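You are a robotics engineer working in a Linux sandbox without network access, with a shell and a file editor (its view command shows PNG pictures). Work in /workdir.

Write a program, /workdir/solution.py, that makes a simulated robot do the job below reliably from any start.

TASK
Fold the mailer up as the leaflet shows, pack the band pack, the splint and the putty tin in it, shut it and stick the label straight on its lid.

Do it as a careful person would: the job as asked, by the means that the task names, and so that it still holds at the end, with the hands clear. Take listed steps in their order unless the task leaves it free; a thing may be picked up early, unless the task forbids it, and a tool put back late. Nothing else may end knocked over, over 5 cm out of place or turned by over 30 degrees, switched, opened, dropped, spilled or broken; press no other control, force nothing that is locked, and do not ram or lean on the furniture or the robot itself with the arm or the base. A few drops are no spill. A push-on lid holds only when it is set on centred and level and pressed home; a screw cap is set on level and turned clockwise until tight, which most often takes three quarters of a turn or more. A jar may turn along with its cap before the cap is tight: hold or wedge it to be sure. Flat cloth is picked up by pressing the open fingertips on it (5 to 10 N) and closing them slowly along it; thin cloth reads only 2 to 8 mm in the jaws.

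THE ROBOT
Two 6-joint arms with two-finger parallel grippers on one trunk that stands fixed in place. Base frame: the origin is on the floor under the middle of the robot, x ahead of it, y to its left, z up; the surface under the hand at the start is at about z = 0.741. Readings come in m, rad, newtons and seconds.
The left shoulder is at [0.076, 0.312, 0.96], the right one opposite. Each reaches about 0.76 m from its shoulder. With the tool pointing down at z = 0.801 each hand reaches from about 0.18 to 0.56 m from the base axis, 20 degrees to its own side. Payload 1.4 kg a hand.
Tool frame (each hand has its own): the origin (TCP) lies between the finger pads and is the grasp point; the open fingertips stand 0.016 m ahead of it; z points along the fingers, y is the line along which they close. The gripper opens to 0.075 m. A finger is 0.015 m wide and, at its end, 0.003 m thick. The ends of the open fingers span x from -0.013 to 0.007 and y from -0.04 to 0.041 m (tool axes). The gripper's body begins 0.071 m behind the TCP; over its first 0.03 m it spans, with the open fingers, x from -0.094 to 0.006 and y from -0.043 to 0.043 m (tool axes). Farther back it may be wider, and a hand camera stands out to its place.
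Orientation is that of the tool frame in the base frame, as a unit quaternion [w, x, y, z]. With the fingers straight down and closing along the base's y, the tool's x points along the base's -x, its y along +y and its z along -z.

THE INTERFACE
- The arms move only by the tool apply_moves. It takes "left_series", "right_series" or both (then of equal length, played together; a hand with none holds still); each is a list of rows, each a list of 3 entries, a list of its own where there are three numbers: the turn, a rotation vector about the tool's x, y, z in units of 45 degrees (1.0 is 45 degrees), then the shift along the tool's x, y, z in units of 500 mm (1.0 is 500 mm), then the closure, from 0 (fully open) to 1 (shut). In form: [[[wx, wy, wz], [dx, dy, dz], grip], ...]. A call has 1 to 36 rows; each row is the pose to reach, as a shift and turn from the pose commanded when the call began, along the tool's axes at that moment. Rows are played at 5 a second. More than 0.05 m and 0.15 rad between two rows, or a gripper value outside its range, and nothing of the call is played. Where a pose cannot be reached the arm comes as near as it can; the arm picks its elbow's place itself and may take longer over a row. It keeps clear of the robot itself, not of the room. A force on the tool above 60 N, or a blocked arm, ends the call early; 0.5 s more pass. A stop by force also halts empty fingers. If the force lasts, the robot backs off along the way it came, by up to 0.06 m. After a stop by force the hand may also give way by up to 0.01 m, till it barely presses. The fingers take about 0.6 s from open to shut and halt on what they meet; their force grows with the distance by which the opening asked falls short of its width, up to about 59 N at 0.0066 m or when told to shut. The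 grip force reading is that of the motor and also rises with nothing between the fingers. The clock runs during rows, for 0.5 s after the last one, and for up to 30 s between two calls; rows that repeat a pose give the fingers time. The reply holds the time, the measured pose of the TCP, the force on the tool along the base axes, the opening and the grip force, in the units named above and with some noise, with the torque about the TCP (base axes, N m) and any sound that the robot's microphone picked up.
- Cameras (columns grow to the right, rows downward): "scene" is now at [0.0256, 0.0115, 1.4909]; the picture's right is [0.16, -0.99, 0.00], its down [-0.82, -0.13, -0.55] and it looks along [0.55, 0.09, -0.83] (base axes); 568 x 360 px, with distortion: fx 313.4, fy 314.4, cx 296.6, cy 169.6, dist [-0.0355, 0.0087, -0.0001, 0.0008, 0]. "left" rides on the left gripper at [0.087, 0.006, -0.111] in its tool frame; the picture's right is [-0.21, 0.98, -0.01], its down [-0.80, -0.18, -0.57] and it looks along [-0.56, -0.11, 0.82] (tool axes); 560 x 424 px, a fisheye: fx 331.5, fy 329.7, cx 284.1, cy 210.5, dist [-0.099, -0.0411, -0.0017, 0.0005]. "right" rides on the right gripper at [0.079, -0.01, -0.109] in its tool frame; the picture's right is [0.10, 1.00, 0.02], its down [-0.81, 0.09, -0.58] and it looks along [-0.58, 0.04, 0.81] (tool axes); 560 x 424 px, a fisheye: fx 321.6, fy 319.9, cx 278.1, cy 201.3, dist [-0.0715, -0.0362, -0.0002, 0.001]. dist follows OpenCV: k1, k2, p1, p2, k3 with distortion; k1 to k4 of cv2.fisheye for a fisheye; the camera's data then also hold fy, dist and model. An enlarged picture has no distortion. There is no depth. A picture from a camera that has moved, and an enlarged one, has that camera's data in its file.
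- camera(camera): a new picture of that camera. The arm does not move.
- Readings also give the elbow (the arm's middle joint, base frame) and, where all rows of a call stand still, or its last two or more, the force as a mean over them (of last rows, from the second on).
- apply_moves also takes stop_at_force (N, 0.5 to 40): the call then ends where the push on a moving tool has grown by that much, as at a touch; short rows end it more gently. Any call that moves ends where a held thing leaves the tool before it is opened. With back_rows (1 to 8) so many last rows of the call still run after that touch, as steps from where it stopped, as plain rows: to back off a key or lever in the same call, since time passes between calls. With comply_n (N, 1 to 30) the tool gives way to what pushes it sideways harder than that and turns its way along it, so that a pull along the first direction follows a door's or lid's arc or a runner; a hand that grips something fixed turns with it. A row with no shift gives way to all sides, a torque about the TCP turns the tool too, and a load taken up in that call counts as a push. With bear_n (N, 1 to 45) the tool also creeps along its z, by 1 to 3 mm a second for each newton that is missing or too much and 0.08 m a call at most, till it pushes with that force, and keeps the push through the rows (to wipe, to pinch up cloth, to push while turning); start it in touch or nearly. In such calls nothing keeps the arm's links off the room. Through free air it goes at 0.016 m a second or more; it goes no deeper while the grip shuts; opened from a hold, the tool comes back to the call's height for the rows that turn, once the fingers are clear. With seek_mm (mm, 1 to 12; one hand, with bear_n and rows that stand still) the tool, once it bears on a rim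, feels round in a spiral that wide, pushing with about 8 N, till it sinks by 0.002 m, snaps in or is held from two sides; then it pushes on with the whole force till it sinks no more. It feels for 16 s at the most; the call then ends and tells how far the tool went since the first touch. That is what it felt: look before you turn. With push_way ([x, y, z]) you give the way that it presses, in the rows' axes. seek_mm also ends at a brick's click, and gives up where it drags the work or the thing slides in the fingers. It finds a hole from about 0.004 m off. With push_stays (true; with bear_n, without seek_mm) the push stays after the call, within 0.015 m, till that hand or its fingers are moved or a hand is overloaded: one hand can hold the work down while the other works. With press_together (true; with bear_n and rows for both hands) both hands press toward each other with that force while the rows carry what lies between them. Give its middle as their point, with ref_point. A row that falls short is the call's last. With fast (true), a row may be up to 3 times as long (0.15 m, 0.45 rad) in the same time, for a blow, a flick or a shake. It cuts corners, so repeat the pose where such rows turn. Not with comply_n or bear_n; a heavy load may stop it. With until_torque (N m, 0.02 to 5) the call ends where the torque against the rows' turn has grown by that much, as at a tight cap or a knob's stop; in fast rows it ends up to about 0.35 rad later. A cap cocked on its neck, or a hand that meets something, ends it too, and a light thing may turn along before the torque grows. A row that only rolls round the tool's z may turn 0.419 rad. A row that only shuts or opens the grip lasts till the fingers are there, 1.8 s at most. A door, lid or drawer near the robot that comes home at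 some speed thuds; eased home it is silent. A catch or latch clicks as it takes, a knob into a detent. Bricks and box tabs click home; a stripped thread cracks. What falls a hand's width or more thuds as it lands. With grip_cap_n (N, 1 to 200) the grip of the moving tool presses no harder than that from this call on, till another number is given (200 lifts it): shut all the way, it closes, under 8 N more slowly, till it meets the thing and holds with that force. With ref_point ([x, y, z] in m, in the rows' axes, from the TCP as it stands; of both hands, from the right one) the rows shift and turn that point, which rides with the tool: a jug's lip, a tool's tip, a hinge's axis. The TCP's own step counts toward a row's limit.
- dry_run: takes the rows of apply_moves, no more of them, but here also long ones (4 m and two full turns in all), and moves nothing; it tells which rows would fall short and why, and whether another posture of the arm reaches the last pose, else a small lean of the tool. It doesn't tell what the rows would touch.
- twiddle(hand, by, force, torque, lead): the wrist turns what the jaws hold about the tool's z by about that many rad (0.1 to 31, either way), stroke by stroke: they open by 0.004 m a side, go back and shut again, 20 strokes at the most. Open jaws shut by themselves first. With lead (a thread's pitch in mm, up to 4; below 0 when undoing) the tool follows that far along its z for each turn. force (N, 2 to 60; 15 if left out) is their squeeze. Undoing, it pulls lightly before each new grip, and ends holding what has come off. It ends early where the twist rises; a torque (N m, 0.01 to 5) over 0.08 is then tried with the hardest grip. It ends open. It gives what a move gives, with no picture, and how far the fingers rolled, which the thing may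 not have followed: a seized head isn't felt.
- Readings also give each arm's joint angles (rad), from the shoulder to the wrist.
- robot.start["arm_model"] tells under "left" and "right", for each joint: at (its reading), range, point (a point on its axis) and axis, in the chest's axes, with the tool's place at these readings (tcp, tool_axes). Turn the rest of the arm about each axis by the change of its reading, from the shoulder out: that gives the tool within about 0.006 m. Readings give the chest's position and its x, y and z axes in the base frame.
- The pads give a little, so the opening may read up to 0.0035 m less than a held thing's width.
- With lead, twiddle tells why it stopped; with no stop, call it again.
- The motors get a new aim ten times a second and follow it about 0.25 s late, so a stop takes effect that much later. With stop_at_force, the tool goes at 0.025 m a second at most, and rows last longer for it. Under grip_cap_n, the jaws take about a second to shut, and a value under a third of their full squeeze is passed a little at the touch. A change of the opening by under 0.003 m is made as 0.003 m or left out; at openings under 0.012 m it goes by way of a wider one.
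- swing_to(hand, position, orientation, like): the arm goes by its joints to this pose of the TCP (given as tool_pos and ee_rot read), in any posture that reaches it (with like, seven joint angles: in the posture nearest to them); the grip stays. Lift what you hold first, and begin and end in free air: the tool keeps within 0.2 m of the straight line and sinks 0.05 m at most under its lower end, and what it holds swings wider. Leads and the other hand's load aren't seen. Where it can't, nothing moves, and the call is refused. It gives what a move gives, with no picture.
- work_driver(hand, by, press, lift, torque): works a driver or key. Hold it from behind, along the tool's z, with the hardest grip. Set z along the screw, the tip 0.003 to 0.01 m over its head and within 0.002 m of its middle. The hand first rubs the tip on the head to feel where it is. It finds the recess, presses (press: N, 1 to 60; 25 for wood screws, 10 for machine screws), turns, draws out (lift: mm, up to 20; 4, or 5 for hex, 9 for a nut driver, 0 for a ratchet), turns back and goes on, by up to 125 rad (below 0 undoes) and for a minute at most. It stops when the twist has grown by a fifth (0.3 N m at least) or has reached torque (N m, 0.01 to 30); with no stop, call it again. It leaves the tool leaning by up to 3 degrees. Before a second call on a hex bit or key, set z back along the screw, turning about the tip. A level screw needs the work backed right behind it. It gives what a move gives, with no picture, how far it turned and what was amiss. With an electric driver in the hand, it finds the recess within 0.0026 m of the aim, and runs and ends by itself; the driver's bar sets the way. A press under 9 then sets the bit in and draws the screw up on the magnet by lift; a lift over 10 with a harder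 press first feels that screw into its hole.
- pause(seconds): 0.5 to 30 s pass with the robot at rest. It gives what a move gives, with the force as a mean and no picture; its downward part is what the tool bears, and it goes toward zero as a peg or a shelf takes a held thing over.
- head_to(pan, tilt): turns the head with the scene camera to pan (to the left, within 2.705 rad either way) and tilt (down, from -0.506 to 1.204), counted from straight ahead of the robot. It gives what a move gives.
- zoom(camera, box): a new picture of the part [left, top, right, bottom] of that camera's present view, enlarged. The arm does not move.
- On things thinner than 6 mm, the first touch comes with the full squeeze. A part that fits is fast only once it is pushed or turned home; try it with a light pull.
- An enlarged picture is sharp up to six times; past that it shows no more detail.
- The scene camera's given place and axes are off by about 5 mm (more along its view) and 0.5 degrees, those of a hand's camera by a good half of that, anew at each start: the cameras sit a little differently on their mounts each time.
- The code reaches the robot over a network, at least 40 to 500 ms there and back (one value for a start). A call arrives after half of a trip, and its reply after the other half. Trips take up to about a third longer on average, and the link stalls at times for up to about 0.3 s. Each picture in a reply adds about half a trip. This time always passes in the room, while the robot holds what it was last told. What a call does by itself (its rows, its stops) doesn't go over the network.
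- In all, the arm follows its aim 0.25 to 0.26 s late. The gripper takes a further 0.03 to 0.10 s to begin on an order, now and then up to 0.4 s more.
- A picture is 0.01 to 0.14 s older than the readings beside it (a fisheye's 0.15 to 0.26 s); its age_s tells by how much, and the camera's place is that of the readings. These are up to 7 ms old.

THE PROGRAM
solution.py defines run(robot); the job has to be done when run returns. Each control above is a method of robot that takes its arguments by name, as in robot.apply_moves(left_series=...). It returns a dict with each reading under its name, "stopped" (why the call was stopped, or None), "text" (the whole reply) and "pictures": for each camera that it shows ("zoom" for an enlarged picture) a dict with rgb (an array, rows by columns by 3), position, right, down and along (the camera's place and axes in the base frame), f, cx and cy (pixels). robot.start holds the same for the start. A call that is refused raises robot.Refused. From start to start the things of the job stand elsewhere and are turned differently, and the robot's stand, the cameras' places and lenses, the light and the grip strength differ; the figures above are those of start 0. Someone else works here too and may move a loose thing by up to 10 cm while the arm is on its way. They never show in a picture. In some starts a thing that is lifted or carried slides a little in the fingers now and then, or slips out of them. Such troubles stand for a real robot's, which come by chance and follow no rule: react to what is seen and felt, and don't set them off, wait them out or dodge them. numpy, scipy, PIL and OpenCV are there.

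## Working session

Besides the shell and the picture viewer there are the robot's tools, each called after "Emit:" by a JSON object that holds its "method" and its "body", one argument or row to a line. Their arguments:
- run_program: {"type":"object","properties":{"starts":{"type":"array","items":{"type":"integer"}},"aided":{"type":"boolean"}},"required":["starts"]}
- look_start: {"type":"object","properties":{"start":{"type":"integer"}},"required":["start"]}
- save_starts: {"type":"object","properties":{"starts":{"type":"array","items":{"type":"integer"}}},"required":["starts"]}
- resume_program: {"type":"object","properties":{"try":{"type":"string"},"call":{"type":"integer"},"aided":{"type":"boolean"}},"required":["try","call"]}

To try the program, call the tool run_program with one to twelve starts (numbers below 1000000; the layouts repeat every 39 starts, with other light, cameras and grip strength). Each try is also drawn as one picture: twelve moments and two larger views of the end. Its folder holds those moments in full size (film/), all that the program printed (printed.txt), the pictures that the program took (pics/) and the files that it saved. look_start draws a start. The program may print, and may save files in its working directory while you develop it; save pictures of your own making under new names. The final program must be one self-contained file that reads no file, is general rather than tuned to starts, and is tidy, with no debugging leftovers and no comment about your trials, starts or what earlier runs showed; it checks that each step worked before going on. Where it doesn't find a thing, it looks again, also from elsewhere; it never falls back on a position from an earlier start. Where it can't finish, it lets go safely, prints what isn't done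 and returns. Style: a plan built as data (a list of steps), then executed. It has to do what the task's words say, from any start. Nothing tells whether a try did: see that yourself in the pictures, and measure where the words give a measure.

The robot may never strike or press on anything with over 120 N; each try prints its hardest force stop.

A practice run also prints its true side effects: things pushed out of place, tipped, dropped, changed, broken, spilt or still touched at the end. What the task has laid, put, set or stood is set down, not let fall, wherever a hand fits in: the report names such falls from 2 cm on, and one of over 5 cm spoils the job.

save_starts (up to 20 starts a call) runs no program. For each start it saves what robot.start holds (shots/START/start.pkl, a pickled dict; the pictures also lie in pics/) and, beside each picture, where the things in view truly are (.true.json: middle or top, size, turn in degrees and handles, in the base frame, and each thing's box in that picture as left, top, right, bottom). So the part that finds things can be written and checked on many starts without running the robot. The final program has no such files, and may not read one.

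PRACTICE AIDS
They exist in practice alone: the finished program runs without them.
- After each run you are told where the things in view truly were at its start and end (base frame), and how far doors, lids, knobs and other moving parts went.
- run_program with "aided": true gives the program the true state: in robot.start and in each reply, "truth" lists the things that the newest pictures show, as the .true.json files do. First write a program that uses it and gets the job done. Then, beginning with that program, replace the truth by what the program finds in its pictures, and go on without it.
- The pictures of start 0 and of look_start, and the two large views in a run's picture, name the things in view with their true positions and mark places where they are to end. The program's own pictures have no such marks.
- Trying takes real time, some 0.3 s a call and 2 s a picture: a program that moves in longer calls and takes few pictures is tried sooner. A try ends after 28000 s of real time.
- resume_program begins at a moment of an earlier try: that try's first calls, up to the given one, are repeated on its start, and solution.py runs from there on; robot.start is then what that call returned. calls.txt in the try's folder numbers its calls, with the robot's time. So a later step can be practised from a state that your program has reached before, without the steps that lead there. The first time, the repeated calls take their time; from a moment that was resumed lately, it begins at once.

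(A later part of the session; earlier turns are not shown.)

```bash
cd /workdir && cat src/work.py
```

```text
# ---------------------------------------------------------------- working on the mailer

ROUGH_TABLE_HEIGHT = 0.741
BRACE = np.array([0.45, 0.45, 0])
DRAWN_BACK = pose(None, -0.065 * EZ)
PARKED = {hand: pose(axes(-EZ, -EX), (0.27, -0.45 * SIDE[hand], 1.0)) for hand in HANDS}


@dataclass
class Stroke:
    """Stops with the tool poses chosen for them."""

    hand: str
    stops: list
    poses: np.ndarray
    cost: float = 0.0

    def __getitem__(self, part):
        return Stroke(self.hand, self.stops[part], self.poses[part])


class Bench:
    """The robot together with what is known of the things on the table."""

    def __init__(self, rig):
        self.rig, self.arms, self.eyes = rig, rig.arms, Eyes(rig)
        self.mailer = level(0.4, 0, ROUGH_TABLE_HEIGHT, 0)
        self.seen = {name: 0.0 for name in PANELS}  # the creases as they were last measured
        self.angles = dict(self.seen)  # and as they should be by now
        self.edge = self.table_hue = self.label = None
        self.things, self.items = {}, {}  # points to keep clear of; the things to pack
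        self.holds, self.clamps = {}, set()
        self.achieved = set()  # what was heard or checked and is not looked at again
        self.random = np.random.default_rng(0)
        self.whim = np.zeros((3, 3))  # a liking for other postures, after a failure

    def inland(self, points):
        """How far points are behind the table's near edge."""
        return points[..., 0] - self.edge[0] - self.edge[1] * points[..., 1]

    def locked_creases(self):
        return {name: angle for hand in HANDS if f"{hand} side" in self.achieved
                for name, angle in zip(side_panels(hand), (89.6, 80, 99, 89.5, 89.5))}

    def room(self, hand, angles=None, without=(), other=None):
        """The room for a hand, with the other arm where it is, or at the given poses and closure."""
        points = [apply(self.mailer, raised_points({**self.angles, **(angles or {})}, without))]
        points += [cloud for name, cloud in self.things.items() if name not in without]
        arm = self.arms[OTHER[hand]]
        return Room(hand, self.mailer[2, 3], np.vstack(points),
                    whole_arm(arm.hand, *(other or ([arm.at, arm.aim], arm.closure))), self.arms[hand].load)

    def plan(self, hand, *choices):
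        """The best of several lists of stops, as a stroke. The other arm is taken to be out of the way."""
        found, trouble, other = [], None, (PARKED[OTHER[hand]], 1.0)
        for stops in choices:
            stops = [replace(stop, costs=stop.costs + np.sum(stop.poses[:, :3, :3] * self.whim, (1, 2))) for stop in stops]
            try:
                found.append((*plan_stroke(self.mailer, stops, (self.room(hand, stop.angles, stop.without, other)
                                                                for stop in stops)), stops))
            except Trouble as error:
                trouble = error
        if not found:
            raise trouble
        poses, cost, stops = min(found, key=lambda entry: entry[1])
        return Stroke(hand, stops, poses, cost)

    def travel(self, hand, goal, closure=1.0):
        """Takes a hand through free air to a pose."""
        self.let_go(hand)
        arm = self.arms[hand]
        joints = self.room(hand).route(arm.aim, goal, min(closure, arm.closure), self.random)
        if not self.rig.follow(hand, joints, closure):
            raise Trouble(f"the {hand} hand was stopped on its way")

    def begin(self, stroke):
        """Travels to a stroke's first stop and gives the rest of it."""
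        self.travel(stroke.hand, stroke.poses[0], stroke.stops[0].closure)
        return stroke[1:]

    def pushed(self, stroke, extra=0.0):
        return [pushing(stroke.hand, T, self.mailer[:3, :3] @ stop.force + extra, stop.at)
                for stop, T in zip(stroke.stops, stroke.poses)]

    def play(self, *strokes, extra=0.0):
        """Plays a stroke, or two together; a hand that holds the mailer braces against the push."""
        paths = {stroke.hand: [(T, stop.closure) for stop, T in zip(stroke.stops, self.pushed(stroke, extra))]
                 for stroke in strokes}
        stops = strokes[0].stops
        for hand, (T, force) in self.holds.items():
            paths[hand] = [pushing(hand, T, force - self.mailer[:3, :3] @ (BRACE * stop.force)) for stop in stops]
        if not self.rig.move(paths, [stop.speed for stop in stops]):
            raise Trouble("a hand was stopped in its stroke")

    def short_of(self, stroke):
        return apply(stroke.poses[-1], TIP) - apply(self.arms[stroke.hand].at, TIP)

    def settle(self, stroke, most=4.0, repeats=3):
        """At a stroke's last stop, pushes on harder or softer (by so many newtons at most) till the tips are there."""
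        way, extra = unit(np.diff(apply(stroke.poses[-2:], TIP), axis=0)[0]), 0.0
        for _ in range(repeats):
            lag = self.short_of(stroke) @ way
            if abs(lag) > MM:
                extra = np.clip(extra + 220 * lag, -most / 2, most)
                self.play(stroke[-1:], extra=extra * way)

    def home_in(self, hand, goal, within=0.8 * MM):
        """In free air, makes up for what the tool falls short of a pose."""
        arm = self.arms[hand]
        for _ in range(3):
            lag = apply(goal, TIP) - apply(arm.at, TIP)
            if not within < np.linalg.norm(lag) < 0.012:
                break
            self.rig.move({hand: [pose(None, 0.7 * lag) @ arm.aim]})

    def tip(self, hand):
        """Where the fingertips are in the mailer's frame, in mm."""
        return apply(inverse(self.mailer) @ self.arms[hand].at, TIP) / MM

    def holding_pose(self, hand, stop, strokes, press):
        """The best of a stop's poses for a hand that has to leave room for these strokes."""
        stops = [stop for stroke in strokes for stop in stroke.stops]
        poses = np.vstack([[*stroke.poses, *self.pushed(stroke)] for stroke in strokes])
        room = self.room(hand, without=stop.without, other=(poses, min(stop.closure for stop in stops)))
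        swept = [raised_points({**self.angles, **passed.angles}, stop.without) for passed in stops]
        room.points = np.vstack([room.points, apply(self.mailer, np.vstack(swept))])
        room.points = room.points[np.unique((room.points / 0.01).round(), axis=0, return_index=True)[1]]
        brace = -BRACE * max((stop.force for stop in stops), key=lambda force: math.hypot(*force[:2]))
        return plan_stroke(self.mailer, [replace(stop, force=brace - press * EZ)], [room])[0][0]

    def bear_down(self, hand, T, press):
        force = -press * EZ * 0.165 / max(0.165, gap(T, pushing(hand, T, -press * EZ))[0])
        for force in np.outer((1, 0.8, 0.6), force):
            self.holds[hand] = T, force
            if self.rig.move({hand: [pushing(hand, T, force * share) for share in (0, 0.2, 0.45, 0.7, 1)]},
                             [0.07, 0.1, 0.16, 0.16, 0.16]):
                return
        raise Trouble(f"the {hand} hand cannot hold the mailer down")

    def hold(self, spots, *strokes, press=16, height=3):
        """Pins the mailer down at one of the spots with the shut tips of the hand that these strokes leave free."""
        hand = OTHER[strokes[0].hand]
        like = near(2, (-0.25 * SIDE[hand], 0.15, -1), 45)
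        T = self.holding_pose(hand, either([touch((*spot, height), EZ, like) for spot in spots]), strokes, press)
        self.travel(hand, pose(None, 0.02 * EZ) @ T)
        self.bear_down(hand, T, press)

    def clamp(self, hand, T, press):
        """Holds the mailer by a panel."""
        self.travel(hand, T @ DRAWN_BACK, closure_for(44))
        self.rig.move({hand: [T]})
        self.home_in(hand, T, 2 * MM)
        self.rig.grip(hand, 1)
        self.clamps.add(hand)
        self.bear_down(hand, T, press)

    def let_go(self, hand):
        if hand in self.holds:
            T, force = self.arms[hand].at, self.holds.pop(hand)[1]
            away = [pose(None, 0.025 * EZ) @ T]
            if hand in self.clamps:
                self.clamps.remove(hand)
                away = [(goal, closure_for(44)) for goal in (T, T, T, T @ DRAWN_BACK)]
            self.rig.move({hand: [pushing(hand, T, force * share) for share in (0.7, 0.45, 0.2, 0)] + away}, 0.16)

    def step_back(self):
        """Takes both hands out of the head camera's way."""
        for hand in sorted(HANDS, key=lambda hand: hand in self.holds):
            if gap(self.arms[hand].aim, PARKED[hand])[0] > 0.01:
                self.travel(hand, PARKED[hand])

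    def recover(self):
        """After trouble: takes the force off both hands, opens them a little, draws them back and parks them."""
        self.holds, self.clamps = {}, set()
        for _ in range(3):
            with contextlib.suppress(Trouble):
                for hand, arm in self.arms.items():
                    if gap(arm.at, PARKED[hand])[0] > 0.03:
                        self.rig.come_to_rest(hand)
                        arm.load, loose = 0.0, closure_for(min(75, arm.opening / MM + 14 * (arm.opening > 1.5 * MM)))
                        self.rig.grip(hand, loose, grip_cap_n=200)
                        ways = arm.at @ pose(None, self.random.normal(0, 0.015, (40, 3))) @ DRAWN_BACK
                        ways = pose(None, 0.015 * EZ) @ ways
                        self.rig.move({hand: [ways[np.argmax(self.room(hand).clearance(ways, loose))]]})
                return self.step_back()


def on_panel(name, x, y, angles, off=0, **more):
    """A stop with the fingertips on a panel's outside, at a place of the flat blank (mm), or so far off it."""
    place = folded(angles)[name]
    return touch(apply(place, np.array([x, y, -off]) * MM) / MM, -place[:3, 2], angles=angles, **more)


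FINGER_EDGES = np.array([(x, side * (2.5 + 0.37 * back), 16 - back) for back in range(0, 50, 4)
                         for x in (7, -9 - 1.27 * back) for side in (-1, 1)]) * MM


def behind(name, x, y, angles, like, off=0, **more):
    """A stop with shut fingers laid on a panel's outside, their tips over a place of the flat blank (mm)."""
    place, outline = folded(angles)[name], PANELS[name][3]
    costs = like(TURNS)
    turns = place[:3, :3].T @ TURNS[np.isfinite(costs)]
    flat = pose(turns, np.array([x, y, 0]) * MM - turns @ TIP)
    points = apply(flat, FINGER_EDGES)
    over = np.all((points[..., :2] > outline.min(0)[:2]) & (points[..., :2] < outline.max(0)[:2]), -1)
    depth = np.where(over, points[..., 2], 0).max(1)
    flat[:, 2, 3] -= depth + off * MM
    return Stop(place @ flat, costs[np.isfinite(costs)] + ((points[..., 2].max(1) + depth) / 0.03) ** 2, angles, **more)


def astride(name, x, y, angles, bends, ways, **more):
    """A stop with a finger on each face of a panel and the tips at a place of the flat blank (mm).

    bends: what the panel's own crease may be; ways: where the tool may point, in degrees from the blank's x.
    """
    ways = np.asarray(ways, float) * DEG
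    turns = np.array([axes(z, s * np.cross(EZ, z)) for s in (1, -1) for z in rot(np.outer(ways, EZ)) @ EX])
    flat = pose(turns, np.array([x, y, 1.5]) * MM - turns @ TIP)
    poses = np.vstack([folded({**angles, name: bend})[name] @ flat for bend in bends])
    costs = np.repeat(((np.array(bends) - np.mean(bends)) / 40) ** 2, len(flat))
    return Stop(poses, costs, angles, grasps=np.tile(1e3 * np.concatenate([ways, ways + 10]), len(bends)),
                **{"without": (name,), **more})
```

```bash
cd /workdir && cat src/motion.py
```

```text
# ---------------------------------------------------------------- keeping clear

FULL_OPENING = 75 * MM


def arm_balls(hand, q):
    """Balls that cover an arm from its upper arm to its wrist: centres and radii."""
    _, points, lines = forward(hand, q)
    shoulder, elbow, knuckle, wrist = (points[..., j, :] for j in (1, 2, 3, 4))
    crook = elbow + 0.055 * unit(np.cross(knuckle - elbow, lines[..., 2, :]))
    centres = [wrist - 0.01 * lines[..., 4, :], wrist - 0.07 * lines[..., 4, :], knuckle]
    centres += [knuckle + (crook - knuckle) * s for s in (0.25, 0.5, 0.75, 1)] + [elbow, (shoulder + 2 * elbow) / 3]
    return np.stack(centres, -2), np.array([44, 46, 54, 40, 40, 45, 50, 58, 52]) * MM


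def gripper_balls(T, closure):
    half = (1 - closure) * FULL_OPENING / 2 / MM
    balls = [(-44, 0, -115, 40), (86, 0, -122, 20), (50, 0, -122, 12), (15, 0, -122, 12)]
    for s in (-1, 1):
        balls += [(x, s * max(20, half + 10), -70, 33) for x in (-15, -72)]
        balls += [(-20, s * half, -32, 28), (-3, s * half, 2, 14)]
    balls = np.array(balls) * MM
    return apply(T, balls[:, :3]), balls[:, 3]


def whole_arm(hand, T, closure):
    """Balls for an arm and its gripper at one or more poses, in one list."""
    T = np.reshape(T, (-1, 4, 4))
    (a, ra), (b, rb) = arm_balls(hand, solve_arm(hand, T)[0]), gripper_balls(T, closure)
    return np.concatenate([a, b], 1).reshape(-1, 3), np.tile(np.concatenate([ra, rb]), len(T))


def from_gripper(x, y, z, closure):
    """Roughly how far points in the tool's frame are from the gripper, all in mm."""
    half = (1 - closure) * FULL_OPENING / 2 / MM
    out, ahead, wide = np.abs(y) - half, z - 16, np.abs(x + 44) - 51
    finger = np.maximum.reduce([-out, out - 27, 0.94 * (out - 2.5) + 0.35 * ahead, wide, ahead, -66 - z,
                                0.79 * ahead - 0.61 * (x + 7)])
    plate = np.maximum.reduce([wide, np.abs(y) - 43, np.abs(z + 76) - 14])
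    motor = np.maximum(np.sqrt((x + 47) ** 2 + y ** 2) - 34, np.abs(z + 120) - 35)
    camera = np.sqrt((x - np.clip(x, -20, 86)) ** 2 + y ** 2 + (z + 122) ** 2) - np.clip(x / 4, 8, 20)
    return np.minimum.reduce([finger, plate, motor, camera]), np.sqrt(x ** 2 + out ** 2 + ahead ** 2)


def nearest(centres, radii, points, reach=0.0):
    """For each set of balls, its least distance from points (or from balls with the radii in reach)."""
    flat, points = centres.reshape(-1, 3).astype(np.float32), points.astype(np.float32)
    squares = (flat ** 2).sum(1)[:, None] - 2 * flat @ points.T + (points ** 2).sum(1)
    least = (np.sqrt(np.maximum(squares, 0)) - np.float32(reach)).min(1)
    return (least.reshape(centres.shape[:2]) - radii).min(1)


class Room:
    """What one arm has to keep clear of: the table, points of things, the other arm and the robot's trunk."""

    def __init__(self, hand, table, points, other, load=0.0):
        self.hand, self.table, self.points, self.other, self.load = hand, table, points, other, load

    def from_robot(self, T, closure):
        (arm, arm_radii), (tool, tool_radii) = arm_balls(self.hand, solve_arm(self.hand, T)[0]), gripper_balls(T, closure)
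        gaps = nearest(np.concatenate([arm, tool], 1), np.concatenate([arm_radii, tool_radii]), *self.other)
        for centre, limit in ((apply(T, [-0.044, 0, -0.085]), 0.232), (arm[:, 0], 0.188), (apply(T, [0.086, 0, -0.122]), 0.17)):
            gaps = np.minimum(gaps, np.maximum(centre[:, 0] - limit, centre[:, 2] - 0.79 - limit))
        return gaps

    def clearance(self, T, closure, touching=False):
        """The least gap at each pose. A touching tool is forgiven what is close to its fingertips."""
        arm, arm_radii = arm_balls(self.hand, solve_arm(self.hand, T)[0])
        half = (1 - closure) * FULL_OPENING / 2 / MM
        corners = [(x, s * y, z) for x in (7, -95) for s in (-1, 1) for y, z in ((half + 27, -50), (43, -66))]
        corners += [(104, 0, -118), (90, 0, -104)] + ([] if touching else [(0, -half, 17), (0, half, 17)])
        gaps = np.minimum(apply(T, np.array(corners) * MM)[..., 2].min(1), (arm[..., 2] - arm_radii).min(1))
        gaps -= self.table + CARD
        gaps = np.minimum(gaps, self.from_robot(T, closure))
        left = np.flatnonzero(gaps > -0.02) if len(self.points) else []
        for first in range(0, len(left), 100):
            some = left[first:first + 100]
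            back = inverse(T[some]).astype(np.float32) / np.float32(MM)
            x, y, z = np.moveaxis(back[:, :3, :3] @ self.points.T.astype(np.float32) + back[:, :3, 3:], 1, 0)
            away, from_tips = from_gripper(x, y, z, closure)
            if touching:
                away += np.maximum(0, 16 - 0.3 * from_tips)
            gaps[some] = np.minimum.reduce([gaps[some], away.min(1) * MM,
                                            nearest(arm[some, :6], arm_radii[:6], self.points)])
        if self.load and len(self.points) and not touching:
            gaps = np.minimum(gaps, nearest(T[:, None, :3, 3], self.load, self.points))
        return gaps

    def route(self, start, goal, closure, random):
        """Joint vectors of a free way between two poses."""
        ends = np.array([start, goal])
        end_joints, end_gaps = solve_arm(self.hand, ends)[0], self.clearance(ends, closure)
        weights = np.array([0.4, 0.4, 0.3, 0.2, 0.2, 0.12])

        def free(a, b, margin):
            q = np.linspace(a, b, 3 + int(np.linalg.norm((b - a) * weights) / 0.012))
            off_ends = np.linalg.norm((q[:, None] - end_joints) * weights, axis=2)
            wanted = np.minimum(margin, (end_gaps - 0.002 + 0.08 * off_ends).min(1))
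            return np.all(self.clearance(forward(self.hand, q)[0], closure) >= wanted)

        if free(*end_joints, 0.015):
            return end_joints
        for count, spread, margin in ((60, 0.05, 0.015), (200, 0.09, 0.015), (300, 0.04, 0.008), (400, 0.1, 0.004)):
            shares = np.clip(random.uniform(-0.5, 1.5, (count, 1)), 0, 1)
            T = forward(self.hand, end_joints[0] + shares * (end_joints[1] - end_joints[0]))[0]
            T[:, :3, 3] += (random.normal(0, 0.5, (count, 3)) + random.uniform(0, 2.5, (count, 1)) * EZ
                            - random.uniform(0, 1.5, (count, 1)) * T[:, :3, 2]) * spread
            T[:, :3, :3] = T[:, :3, :3] @ rot(random.normal(0, 2 * spread, (count, 3)))
            q, room = solve_arm(self.hand, T)
            nodes = np.vstack([end_joints, q[(room > 0.05) & (self.clearance(T, closure) > margin)]])
            lengths = np.linalg.norm((nodes[:, None] - nodes) * weights, axis=2) + 0.01
            lengths[0, 1] = lengths[1, 0] = 0
            tried = set()
            for _ in range(150):
                before = dijkstra(lengths, indices=1, return_predecessors=True)[1]
                if before[0] < 0:
                    break
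                way = [0]
                while way[-1] != 1:
                    way.append(before[way[-1]])
                for a, b in zip(way, way[1:]):
                    if (a, b) not in tried and not free(nodes[a], nodes[b], margin):
                        lengths[a, b] = lengths[b, a] = 0
                        for node in {a, b} - {0, 1}:
                            lengths[node] *= 1.15
                            lengths[:, node] *= 1.15
                        break
                    tried.add((a, b))
                else:
                    return nodes[way]
        raise Trouble(f"the {self.hand} hand has no free way")


def _turns():
    """Tool orientations spread over all that point down or sideways."""
    turns = []
    for tilt, count in ((0, 1), (12, 8), (24, 12), (35, 16), (45, 24), (54, 24), (66, 24), (78, 24), (90, 24)):
        for lean in np.arange(count) * 2 * math.pi / count:
            tip_over = rot(tilt * DEG * np.array([math.cos(lean), math.sin(lean), 0]))
            turns += [tip_over @ rot(EZ * heading * DEG) @ axes(-EZ, EX) for heading in range(0, 360, 15)]
    return np.array(turns)


TURNS = _turns()


@dataclass
class Stop:
    """A station of a stroke: the tool poses that would do there, in the work's frame, and what each costs."""

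    poses: np.ndarray
    costs: np.ndarray
    angles: dict = field(default_factory=dict)  # the mailer's creases by then
    force: tuple = (0, 0, 0)  # to push with
    at: tuple = TIP  # the point of the tool that pushes
    without: tuple = ()  # what may be brushed
    closure: float = 1.0
    speed: float = 0.07  # of the way to it
    grasps: np.ndarray = None  # for each pose, the tool's turn on what it holds
    swing: float = 42  # how far the tool may turn on the way to it


def closure_for(opening):
    return 1 - opening * MM / FULL_OPENING


def touch(point, normal=None, like=None, finger=None, turns=TURNS, **more):
    """A stop with the fingertips at a point (mm), lying on a surface with this normal.

    like gives each orientation a cost. Of open fingers, the one that lies toward finger is meant.
    """
    costs = like(turns) if like else np.zeros(len(turns))
    turns, costs = turns[np.isfinite(costs)], costs[np.isfinite(costs)]
    place, thickness = np.asarray(point) * MM - turns @ TIP, 2.5 * MM
    if finger is not None:
        thickness /= 2
        half = (1 - more["closure"]) * FULL_OPENING / 2 + thickness
        place -= turns[:, :, 1] * (half * np.sign(turns[:, :, 1] @ finger))[:, None]
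    if normal is not None:
        place += np.outer(np.abs(normal @ turns) @ [8 * MM, thickness, 0], normal)
    return Stop(pose(turns, place), costs, **more)


def either(stops, dislike=1.0):
    """One stop with the poses of several; the earlier ones are liked better."""
    return replace(stops[0], grasps=None, poses=np.vstack([stop.poses for stop in stops]),
                   costs=np.concatenate([stop.costs + dislike * k for k, stop in enumerate(stops)]))


def near(axis, way, degrees, both_ways=False):
    """A liking for orientations with a tool axis (0, 1, 2) along a way, or either way; none beyond so many degrees."""
    def cost(turns):
        cosine = turns[:, :, axis] @ unit(way)
        off = np.arccos(np.clip(np.abs(cosine) if both_ways else cosine, -1, 1)) / (degrees * DEG)
        return np.where(off < 1, off ** 2, np.inf)
    return cost


def both(*likings):
    return lambda turns: sum(liking(turns) for liking in likings)


def plan_stroke(frame, stops, rooms):
    """A pose for each stop, such that the arm stays in reach, keeps clear and turns little; with their cost."""
    trail, total, last, last_grasps = [], None, None, None
    for stop, room in zip(stops, rooms):
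        T = frame @ stop.poses
        q, reach = solve_arm(room.hand, T)
        cost = stop.costs + 0.1 * q[:, 4] ** 4 + 6 * np.minimum(0, SIDE[room.hand] * T[:, 1, 2]) ** 2
        if np.any(stop.force):
            pushed = pushing(room.hand, T, frame[:3, :3] @ stop.force, stop.at)
            reach = np.minimum(reach, solve_arm(room.hand, pushed)[1])
            cost += (gap(T, pushed)[0] / 0.12) ** 2
        cost += np.where(reach > 0.04, (np.maximum(0, 0.3 - reach) / 0.2) ** 2, np.inf)
        kept = np.flatnonzero(np.isfinite(cost))
        before = np.zeros(len(kept), int)
        if last is not None and len(kept):
            cosine = (T[kept, :3, :3].reshape(-1, 9) @ last.reshape(-1, 9).T - 1) / 2
            ways = np.where(cosine > math.cos(stop.swing * DEG), 8 * (1 - cosine) * (42 / stop.swing) ** 2 + total, np.inf)
            if stop.grasps is not None and last_grasps is not None:
                ways += np.abs(stop.grasps[kept, None] - last_grasps)
            cost[kept] += ways.min(1)
            before, kept = ways.argmin(1)[np.isfinite(cost[kept])], kept[np.isfinite(cost[kept])]
        gaps = room.clearance(T[kept], stop.closure, touching=True) if len(kept) else np.zeros(0)
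        if np.any(stop.force) and len(kept):
            gaps = np.minimum(gaps, room.from_robot(pushed[kept], stop.closure))
        cost = cost[kept] + (np.maximum(0, 0.014 - gaps) / 0.006) ** 2
        best = [k for k in np.argsort(cost)[:500] if gaps[k] > 0]
        if not best:
            lack = "no room" if len(kept) else "no reach"
            raise Trouble(f"the {room.hand} hand has {lack} at stop {len(trail)} of its stroke")
        total, chosen = cost[best], kept[best]
        last, last_grasps = T[chosen, :3, :3], None if stop.grasps is None else stop.grasps[chosen]
        trail.append((T[chosen], before[best]))
    poses, k = [], 0
    for T, before in reversed(trail):
        poses.append(T[k])
        k = before[k]
    return np.array(poses[::-1]), float(total[0])


# ---------------------------------------------------------------- moving

class Arm:
    """One arm: what it was told, what it reads, and how its true pose differs from the read one."""

    # wrist zeros, turn and shift of the base, sag of four joints, play of two, turn and shift of the camera
    USUAL = np.array([0] * 9 + [0.0005, 0.0002, 0.0005, 0.0003, 0.0025, 0.0015] + [0] * 6, float)
    SPREAD = np.array([0.04] * 3 + [0.011] * 3 + [0.009] * 3 + [0.0003, 0.0003, 0.002, 0.001, 0.0015, 0.001]
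                      + [0.005] * 3 + [0.003] * 3)

    def __init__(self, hand, start):
        self.hand = hand
        self.errors, self.known = self.USUAL, False
        self.load = 0.0  # radius of what it carries
        self.update(start)
        self.closure = float(np.clip(1 - self.opening / FULL_OPENING, 0, 1))
        self.told = self.sent = self.read
        self.trend = np.zeros(6)
        self.mount = inverse(self.read) @ View(start["pictures"][hand]).given

    def update(self, reply):
        self.read = read_pose(reply, self.hand)
        self.opening = reply[self.hand + "_opening"]
        self.force = np.array(reply[self.hand + "_contact_force"])

    def send(self, read):
        """The pose to send for a wanted reading: each joint is led by as much as its friction holds it back."""
        before, q = solve_arm(self.hand, np.array([self.told, read]))[0]
        self.trend = np.clip(self.trend + (q - before) / 0.004, -1, 1)
        self.told, self.sent = read, forward(self.hand, q + JOINT_LAG * self.trend)[0]
        return self.sent

    @staticmethod
    def _bend(torques, errors):
        bend = np.zeros_like(torques)
        bend[..., 3:] += errors[:3]
        bend[..., 1:5] += errors[9:13] * torques[..., 1:5]
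        bend[..., 3:5] += errors[13:15] * np.tanh(torques[..., 3:5] / 0.1)
        return bend

    def _base(self, errors):
        return pose(None, errors[6:9]) @ about(ARM_BASE[self.hand], errors[3:6])

    def true_at(self, q, torques, errors):
        return self._base(errors) @ forward(self.hand, q + self._bend(torques, errors))[0]

    def to_true(self, read):
        q = solve_arm(self.hand, read)[0]
        return self.true_at(q, gravity_torques(self.hand, q), self.errors)

    def to_read(self, true):
        q = solve_arm(self.hand, inverse(self._base(self.errors)) @ true)[0]
        q = q - self._bend(gravity_torques(self.hand, q), self.errors)
        return forward(self.hand, np.clip(q, JOINT_LOW + 0.02, JOINT_HIGH - 0.02))[0]

    def camera_mount(self, errors=None):
        errors = self.errors if errors is None else errors
        return self.mount @ pose(rot(errors[15:18]), errors[18:21])

    @property
    def at(self):
        return self.to_true(self.read)

    @property
    def aim(self):
        return self.to_true(self.told)


class Rig:
    """The robot, moved by true poses of its tools."""

    def __init__(self, robot):
        self.robot = robot
        self.arms = {hand: Arm(hand, robot.start) for hand in HANDS}
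        self.reply = robot.start
        self.heard = ""

    def note(self, reply):
        self.reply = reply
        self.heard += reply["text"]
        for arm in self.arms.values():
            arm.update(reply)
        return reply

    def wait(self, seconds=0.5):
        self.note(self.robot.pause(seconds=seconds))

    def come_to_rest(self, hand):
        """After a stop, makes the commanded pose known again: it becomes the one that is read."""
        arm, read = self.arms[hand], self.arms[hand].read
        with contextlib.suppress(self.robot.Refused):
            self.note(self.robot.swing_to(hand=hand, position=read[:3, 3].tolist(), orientation=quaternion(read),
                                          like=reading_from_joints(hand, solve_arm(hand, read)[0])))
        arm.told = arm.sent = read

    def move(self, paths, speed=0.1, **options):
        """Plays paths of equal length together: {hand: [pose or (pose, closure), ...]}."""
        return self.play(self.rows_along({hand: [(self.arms[hand].to_read(goal[0]), goal[1]) if isinstance(goal, tuple)
                                                 else (self.arms[hand].to_read(goal), None) for goal in path]
                                          for hand, path in paths.items()}, speed), **options)

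    def rows_along(self, paths, speed):
        rows = {hand: [] for hand in paths}
        last = {hand: (self.arms[hand].told, self.arms[hand].closure) for hand in paths}
        for goals, pace in zip(zip(*paths.values()), np.broadcast_to(speed, len(next(iter(paths.values()))))):
            goals = {hand: (T, last[hand][1] if closure is None else closure) for hand, (T, closure) in zip(paths, goals)}
            gaps = np.array([gap(last[hand][0], goals[hand][0]) for hand in paths])
            count = max(1, math.ceil(5 * np.max(gaps / [pace, 0.5]) - 0.05))
            shares = np.arange(1, count + 1) / count
            for hand in paths:
                (A, a), (B, b) = last[hand], goals[hand]
                rows[hand] += zip(blend(A, B, shares), a + (b - a) * shares)
            last = goals
        return rows

    def follow(self, hand, joints, closure):
        """Goes through joint vectors as briskly as rows allow."""
        q = np.vstack([np.linspace(a, b, 200) for a, b in zip(joints, joints[1:])])
        T = forward(hand, q)[0]
        shifts, turns = gap(T[:-1], T[1:])
        rows = np.cumsum(np.maximum(shifts / 0.033, turns / 0.105))
        count = max(1, math.ceil(rows[-1]))
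        chosen = np.searchsorted(rows, rows[-1] * np.arange(1, count + 1) / count - 1e-9) + 1
        return self.play({hand: [(read, closure) for read in self.arms[hand].to_read(T[chosen])]})

    def play(self, rows, slips=4, **options):
        """Plays rows of read poses and closures; tells whether all were played to the full.

        Card that only brushes both fingers stops the robot like a lost thing: so many such slips are passed over.
        """
        total = len(next(iter(rows.values())))
        size = math.ceil(total / math.ceil(total / 36))
        for first in range(0, total, size):
            series, before = {}, {hand: dict(vars(self.arms[hand])) for hand in rows}
            for hand, steps in rows.items():
                arm, steps = self.arms[hand], steps[first:first + size]
                moves = inverse(arm.sent) @ np.array([arm.send(T) for T, _ in steps])
                series[hand + "_series"] = [[(rotvec(T[:3, :3]) / (45 * DEG)).tolist(), (T[:3, 3] / 0.5).tolist(),
                                             float(np.clip(closure, 0, 1))] for T, (_, closure) in zip(moves, steps)]
                arm.closure = steps[-1][1]
            try:
                reply = self.note(self.robot.apply_moves(**series, **options))
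            except self.robot.Refused as refusal:
                for hand in rows:
                    vars(self.arms[hand]).update(before[hand])
                raise Trouble(f"a move was refused: {refusal}") from refusal
            if not reply["stopped"] and "out of reach" not in reply["text"]:
                continue
            wanted = {hand: [(arm.told, arm.closure)] for hand, arm in self.arms.items()}
            slipped = re.search(r"row (\d+).*left the tool", reply["text"])
            for hand in HANDS if slipped else rows:
                if reply["stopped"] or f"{hand} hand out of reach" in reply["text"]:
                    self.come_to_rest(hand)
            if not (slipped and slips):
                return False
            rest = {hand: steps[min(first + int(slipped[1]), total) - 1:] for hand, steps in rows.items()}
            wanted.update({hand: steps[:1] for hand, steps in rest.items()})
            return self.play(self.rows_along(wanted, 0.16), slips - 1) and self.play(rest, slips - 1, **options)
        return True

    def grip(self, hand, closure, **options):
        return self.play({hand: [(self.arms[hand].told, closure)] * 2}, **options)
```

```bash
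cd /workdir && cat src/blank.py src/survey.py src/slide.py
```

```text
# ---------------------------------------------------------------- the mailer
# Its frame: origin under the middle of its floor, x to its right, y toward its lid, z up.

CARD = 3 * MM
HUB = np.array([0, 58, 0]) * MM  # the middle of the flat blank


def _both_sides(half):
    return half + [(-x, y) for x, y in reversed(half) if x]


def _panels():
    """name: (parent, point on the crease, axis that folds it up, outline), for the flat blank in mm."""
    ear = [(100, 65), (153.5, 65), (157, 68.5), (157, 106), (132.5, 119.5), (100, 122)]
    panels = {
        "floor": (None, (0, 0), (1, 0), _both_sides([(103.2, -61.5), (103.2, 61.5)])),
        "front": ("floor", (0, -61.5), (-1, 0),
                  _both_sides([(0, -114), (7.5, -117), (10.5, -124.5), (100, -124.5), (100, -61.5)])),
        "back": ("floor", (0, 61.5), (1, 0), _both_sides([(100, 61.5), (100, 124.5)])),
        "lid": ("back", (0, 124.5), (1, 0), _both_sides([(92.2, 124.5), (92.2, 244)])),
        "tuck": ("lid", (0, 244), (1, 0),
                 _both_sides([(87.3, 244), (87.3, 278), (84.5, 289), (76.5, 297), (65.5, 300)])),
    }
    side = {
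        "front ear": ("front", 100, [(x, -y) for x, y in reversed(ear)]),
        "back ear": ("back", 100, ear),
        "outer": ("floor", 103.2, [(103.2, -61.5), (166.4, -62.3), (166.4, 62.3), (103.2, 61.5)]),
        "top": ("outer", 166.4, [(166.4, -58), (173.1, -58), (173.1, 58), (166.4, 58)]),
        "inner": ("top", 173.1, [(173.1, -58), (233.7, -55.5), (233.7, 55.5), (173.1, 58)]),
        "wing": ("lid", 92.2, [(92.2, 126.5), (99, 127), (110, 131.5), (128, 148), (145.7, 176.5),
                               (145.7, 217.5), (92.2, 236.5)]),
    }
    for hand, s in (("left", -1), ("right", 1)):
        for name, (parent, crease, outline) in side.items():
            panels[f"{hand} {name}"] = (f"{hand} {parent}" if parent in side else parent, (s * crease, 0),
                                        (0, -s), [(s * x, y) for x, y in outline[::s]])
    return {name: (parent, np.array([*point, 1.5]) * MM, np.array([*axis, 0.0]),
                   np.array([(x, y, 1.5) for x, y in outline]) * MM)
            for name, (parent, point, axis, outline) in panels.items()}


PANELS = _panels()


def folded(angles):
    """For each panel, the motion that takes it from the flat blank to where these creases (degrees) put it."""
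    places = {None: np.eye(4)}
    for name, (parent, point, axis, _) in PANELS.items():
        angle = angles.get(name, 0.0)
        places[name] = places[parent] @ about(point, axis * angle * DEG) if angle else places[parent]
    return places


def _cover(outline):
    """Points spread over a panel."""
    low, high = outline.min(0), outline.max(0)
    grid = [(x, y, low[2]) for x in np.arange(low[0] + 0.012, high[0], 0.016)
            for y in np.arange(low[1] + 0.012, high[1], 0.016)
            if cv2.pointPolygonTest(outline[:, :2].astype(np.float32), (x, y), True) > 0.005]
    return np.vstack([outline, along_outline(outline, 0.01)[0], np.reshape(grid, (-1, 3))])


PANEL_POINTS = {name: _cover(panel[3]) for name, panel in PANELS.items()}


def raised_points(angles, without=()):
    """Points of the panels that stand off the table."""
    places = folded(angles)
    points = np.vstack([apply(places[name], PANEL_POINTS[name]) for name in PANELS if name not in without])
    return points[points[:, 2] > 5 * MM]


# ---------------------------------------------------------------- seeing the other things

@dataclass
class Item:
    place: np.ndarray  # under its middle, x along its long side
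    size: np.ndarray


# About how large the things are (mm), and the hue of their print (see hues).
ITEMS = {"band pack": ((81, 48, 18.5), (-0.55, 0.78)), "splint": ((71, 42, 18), (0.55, 0.9)),
         "putty tin": ((52, 52, 19), (0.95, 0.08))}
TIN = "putty tin"
LABEL = np.array([110, 92, 0]) * MM
FEEDER = np.array([124, 148, 75]) * MM
FEEDER_FOOT = pose(None, (0, 0.025, -FEEDER[2]))

CELL = 4 * MM
GRID = np.stack(np.meshgrid(np.arange(0, 1.1, CELL), np.arange(-0.8, 0.8, CELL), [0], indexing="ij"), -1)[:, :, 0]


def cells(points):
    index = np.clip(((points - GRID[0, 0])[..., :2] / CELL).round().astype(int), 0, np.array(GRID.shape[:2]) - 1)
    return index[..., 0], index[..., 1]


def distances(*clouds):
    """For each cell of the table, how far it is from the nearest of some points, seen from above."""
    free = np.ones(GRID.shape[:2], np.uint8)
    for cloud in clouds:
        free[cells(cloud)] = 0
    return np.minimum(cv2.distanceTransform(free, cv2.DIST_L2, 5), 1000) * CELL


def box_points(T, size, step=0.02):
    """Points on the sides and top of a box that stands on the origin of T."""
    grid = np.stack(np.meshgrid(*[np.linspace(-0.5, 0.5, 2 + int(s / step)) for s in size]), -1).reshape(-1, 3)
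    grid = grid[(np.abs(grid).max(1) == 0.5) & (grid[:, 2] > -0.5)]
    return apply(T, (grid + [0, 0, 0.5]) * size)


def rim_of(size, round_=False):
    """Points round a rectangle or an ellipse, and the outward direction at each."""
    corners = rot(np.outer(np.arange(24) * 15 * DEG, EZ)) @ EX if round_ else [(-1, -1, 0), (1, -1, 0), (1, 1, 0), (-1, 1, 0)]
    points, ways = along_outline(np.array(corners) / 2, 0.06)
    return points * size, np.cross(ways, EZ)


def hues(rgb):
    """Red over green, green over blue and brightness, as logarithms."""
    return np.log(rgb + 6) @ np.array([(1, 0, 1 / 3), (-1, 1, 1 / 3), (0, -1, 1 / 3)], np.float32)


def table_hue(view, height):
    seen = hues(sample(view.rgb, view.project(GRID[90:170, 90:310] + height * EZ))).reshape(-1, 3)
    return np.median(seen[(seen[:, 0] + seen[:, 1] > 0.1) & (seen[:, 2] > np.percentile(seen[:, 2], 30))], 0)


def print_of(name, hue):
    """Where a picture has the colour of a thing's print."""
    wanted = np.array(ITEMS[name][1])
    along, off = hue[..., :2] @ wanted / (wanted @ wanted), hue[..., :2] @ unit(wanted[::-1] * (1, -1))
    return (along > 0.68) & (np.abs(off) < 0.33 * along)


def near_edge(view, mailer):
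    """The table's edge in front of the flat blank, as x at y = 0 and its slope."""
    ys, xs, slopes = np.linspace(-0.42, 0.42, 60), np.arange(0.14, 0.45, 0.003), np.arange(-0.3, 0.3, 0.01)
    blank, best = apply(mailer, BLANK_OUTLINE[0]), []
    for slope in slopes:
        hue = hues(sample(view.rgb, view.project(np.stack(np.broadcast_arrays(xs[:, None] + slope * ys, ys, mailer[2, 3]), -1))))
        steps = np.percentile(np.linalg.norm(hue[4:] - hue[:-4], axis=2), 30, axis=1)
        best.append(steps * (xs[2:-2] < np.min(blank[:, 0] - slope * blank[:, 1]) + 0.03))
    steps, slopes = np.max(best, 0), slopes[np.argmax(best, 0)]
    last = np.flatnonzero(steps >= min(0.1, steps.max()))[-1]
    k = max(range(max(0, last - 2), last + 1), key=lambda k: steps[k])
    return xs[k + 2], slopes[k]


def standing_things(view, height, known):
    """Points of upright walls along the near side of whatever else stands on the far part of the table."""
    hidden = np.zeros(view.rgb.shape[:2], np.uint8)
    for cloud in known:
        outline = cv2.convexHull(view.project(np.vstack([cloud, cloud * (1, 1, 0) + height * EZ])).astype(np.int32))
        cv2.polylines(cv2.fillConvexPoly(hidden, outline, 1), [outline], True, 1, 9)
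    off = hues(view.rgb) - table_hue(view, height)
    lines = cv2.morphologyEx(off[..., 2].astype(np.float32), cv2.MORPH_GRADIENT, np.ones((3, 3))) > 0.17
    strange = ((np.hypot(off[..., 0], off[..., 1]) > 0.15) | (off[..., 2] > 0.45) | lines) & (hidden == 0)
    mask = sample(closed(strange, 11).astype(np.uint8), view.project(GRID + height * EZ))
    mask = cv2.morphologyEx(mask * (GRID[..., 0] > 0.5) * (np.abs(GRID[..., 1]) < 0.6), cv2.MORPH_OPEN, np.ones((7, 7)))
    mask = np.any([part for part in blobs(mask, 1200) if part[-40:].any()] or [0 * mask], 0)
    columns = np.flatnonzero(mask.any(0))[::4]
    feet = GRID[mask.argmax(0)[columns], columns]
    return (feet[feet[:, 0] < 0.88, None] + np.outer(height + np.arange(0.01, 0.36, 0.035), EZ)).reshape(-1, 3)


def best_rectangle(view, gain, middle, reach, size, yaws, cell=2 * MM):
    """The level rectangle near a point that covers most gain, and its mean gain."""
    offsets = np.arange(-reach, reach + cell / 2, cell)
    points = middle + np.stack(np.meshgrid(offsets, offsets, [0], indexing="ij"), -1)[:, :, 0]
    pixels, half = view.project(points), int(0.55 * math.hypot(*size[:2]) / cell) + 3
    flat, patch = sample(gain, pixels) * view.inside(pixels), points[:2 * half + 1, :2 * half + 1] - points[half, half]
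    found = []
    for yaw in np.array(yaws) * DEG:
        out = np.max(np.abs(patch @ rot(EZ * yaw))[..., :2] - size[:2] / 2, -1)
        inner, ring = out < 0, (out > cell) & (out < cell + 0.006)
        gains = cv2.filter2D(flat, -1, (inner / inner.sum() - 0.5 * ring / ring.sum()).astype(np.float32))
        found.append((gains.max(), level(*points.reshape(-1, 3)[gains.argmax()], yaw)))
    return max(found, key=lambda entry: entry[0])[::-1]


def spot_item(view, name, height, least=12):
    """About where a thing lies, or None."""
    points = view.on_plane(np.moveaxis(np.indices(view.size), 0, -1).swapaxes(0, 1), height + 0.015)
    near_by = (np.hypot(points[..., 0], points[..., 1]) < 0.95) & (points[..., 0] > 0.12)
    parts = blobs(closed(print_of(name, hues(view.rgb)) & near_by, 5), least)
    return points[parts[0]].mean(0) if parts else None


def fit_item(view, name, about_at, height, table):
    """A thing's place and size from a close view, on whichever face it lies; or None."""
    hue = hues(view.rgb)
    off, own = hue - table, print_of(name, hue)
    marked = np.hypot(np.hypot(off[..., 0], off[..., 1]) / 0.24, np.maximum(off[..., 2] - 0.08, 0) / 0.3)
    marked = np.minimum(marked, 1) * (greenness(view.rgb) < 0.12 * view.rgb[..., 0]) * (own | (off[..., 2] > -0.9))
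    marked[np.any([print_of(other, hue) for other in ITEMS if other != name], 0)] = 0
    marked = cv2.GaussianBlur(cv2.morphologyEx(marked.astype(np.float32), cv2.MORPH_CLOSE, np.ones((9, 9))), (0, 0), 1.2)
    usual, found = np.array(ITEMS[name][0]) * MM, []
    for order, liking in (((0, 1, 2), 0.25), ((0, 2, 1), 0), ((1, 2, 0), -0.1)):
        size = usual[list(order)]
        top, gain = best_rectangle(view, marked + np.float32(0.3) * own, np.append(about_at[:2], height + 0.7 * size[2]),
                                   0.07, size, range(0, 180, 6))
        found.append((gain + liking, size, top))
    _, size, top = max(found, key=lambda entry: entry[0])
    round_ = size[0] == size[1]
    points, outward = rim_of(size, round_)
    turned_away = np.sum(outward * (apply(inverse(top), view.pose[:3, 3]) - points), 1) < 0
    points[turned_away, 2] = size[2]
    x, agree = fit_outline(view, 40 * marked, lambda x: apply(level(x[0], x[1], height, x[2]), x[3] * np.array([points, points + MM * outward])),
                           np.array([*top[:2, 3], yaw_of(top), 1]), np.array([0.01, 0.01, 0.1, 0.05]), (14, 9, 6, 4))
    return Item(level(x[0], x[1], height, x[2]), x[3] * size) if agree.mean() > 0.35 else None


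def whiteness(view, table):
    return np.clip((hues(cv2.dilate(view.rgb, np.ones((3, 3))))[..., 2] - table[2] + 0.6) / 1.0, 0, 1).astype(np.float32)


def spot_label(view, height, table):
    """About where the white label lies on its dark feeder, or None."""
    gain = whiteness(view, table) + 0.6 * tealness(view.rgb)
    place, gain = best_rectangle(view, gain, np.array([0.55, 0, height + FEEDER[2]]), 0.55, LABEL + 0.006, range(-180, 0, 8), 5 * MM)
    return place if gain > 0.5 else None


def fit_label(view, guess):
    """The label's pose from a close view, or None."""
    points, outward = rim_of(LABEL)
    light = cv2.morphologyEx(view.rgb.min(-1), cv2.MORPH_CLOSE, np.ones((11, 11)))
    x, agree = fit_outline(view, light, lambda x: apply(level(*x), [points, points + MM * outward]),
                           np.array([*guess[:3, 3], yaw_of(guess)]), np.array([0.01, 0.01, 0.0003, 0.1]), (24, 14, 8, 4, 3))
    return level(*x) if agree.mean() > 0.55 else None


# ---------------------------------------------------------------- moving the mailer

# Pairs of opposite edges of the flat blank (mm) between which two hands can squeeze it.
EDGE_PAIRS = np.array([[(-157, 86), (157, 86)], [(-157, -86), (157, -86)], [(-145.7, 197), (145.7, 197)],
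                       [(-233.7, 0), (233.7, 0)], [(-45, -124.5), (-45, 300)], [(45, -124.5), (45, 300)]])


def carried_along(bench, stop, frames, **more):
    """The same stop with the mailer at each of these poses."""
    return [replace(stop, poses=step @ stop.poses, force=step[:3, :3] @ stop.force, without=tuple(PANELS)[1:], **more)
            for step in inverse(bench.mailer) @ frames]


def squeezing(bench, edge, opposite, frames):
    """Stops that set shut fingertips on the table beside an edge of the blank and push on it all along a way."""
    out = np.append(unit(edge - opposite), 0)
    like = both(near(1, out, 35, True), near(2, -EZ, 55))

    def stop(off, high=0, push=0, press=0):
        return touch(np.append(edge, high) + off * out, EZ, like, turns=TURNS[TURNS[:, :, 2] @ out > -0.25],
                     force=-push * out - press * EZ, speed=0.05)

    return ([stop(17, 25), stop(17), stop(17, 0, 0, 3)] + carried_along(bench, stop(4, 0, 3.5, 3), frames)
            + [carried_along(bench, last, frames[-1:])[0] for last in (stop(8, 0, 0, 1), stop(17, 25))])


def slide(bench, frames):
    """Slides the flat blank along a way between the fingertips of both hands, as far as they can go with it."""
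    for count in range(len(frames), 1, -1):
        found = []
        for pair in EDGE_PAIRS:
            edges = pair[np.argsort(-pair @ frames[count // 2][1, :2])]
            with contextlib.suppress(Trouble):
                strokes = [bench.plan(hand, squeezing(bench, *edges[::-SIDE[hand]], frames[:count])) for hand in HANDS]
                room = bench.room("left", other=(bench.pushed(strokes[1]), 1))
                if room.from_robot(np.array(bench.pushed(strokes[0])), 1).min() > 0:
                    found.append(strokes)
        if found:
            strokes = min(found, key=lambda strokes: sum(stroke.cost for stroke in strokes))
            bench.play(*[bench.begin(stroke) for stroke in strokes])
            bench.mailer = frames[count - 1]
            return
    raise Trouble("the hands cannot get at the blank's edges")


def drag(bench, frames):
    """Takes the mailer along a way by its standing front wall."""
    hand = nearer_hands(frames[len(frames) // 2])[0]
    grasp = astride("front", 0, -96, bench.angles, [bench.angles["front"]], 90 + SIDE[hand] * np.arange(-10, 41, 10))
    stroke = bench.plan(hand, carried_along(bench, grasp, frames, speed=0.05))
    bench.clamp(hand, stroke.poses[0], 0)
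    del bench.holds[hand]
    bench.play(stroke)
    bench.holds[hand], bench.mailer = (stroke.poses[-1], np.zeros(3)), frames[-1]
```

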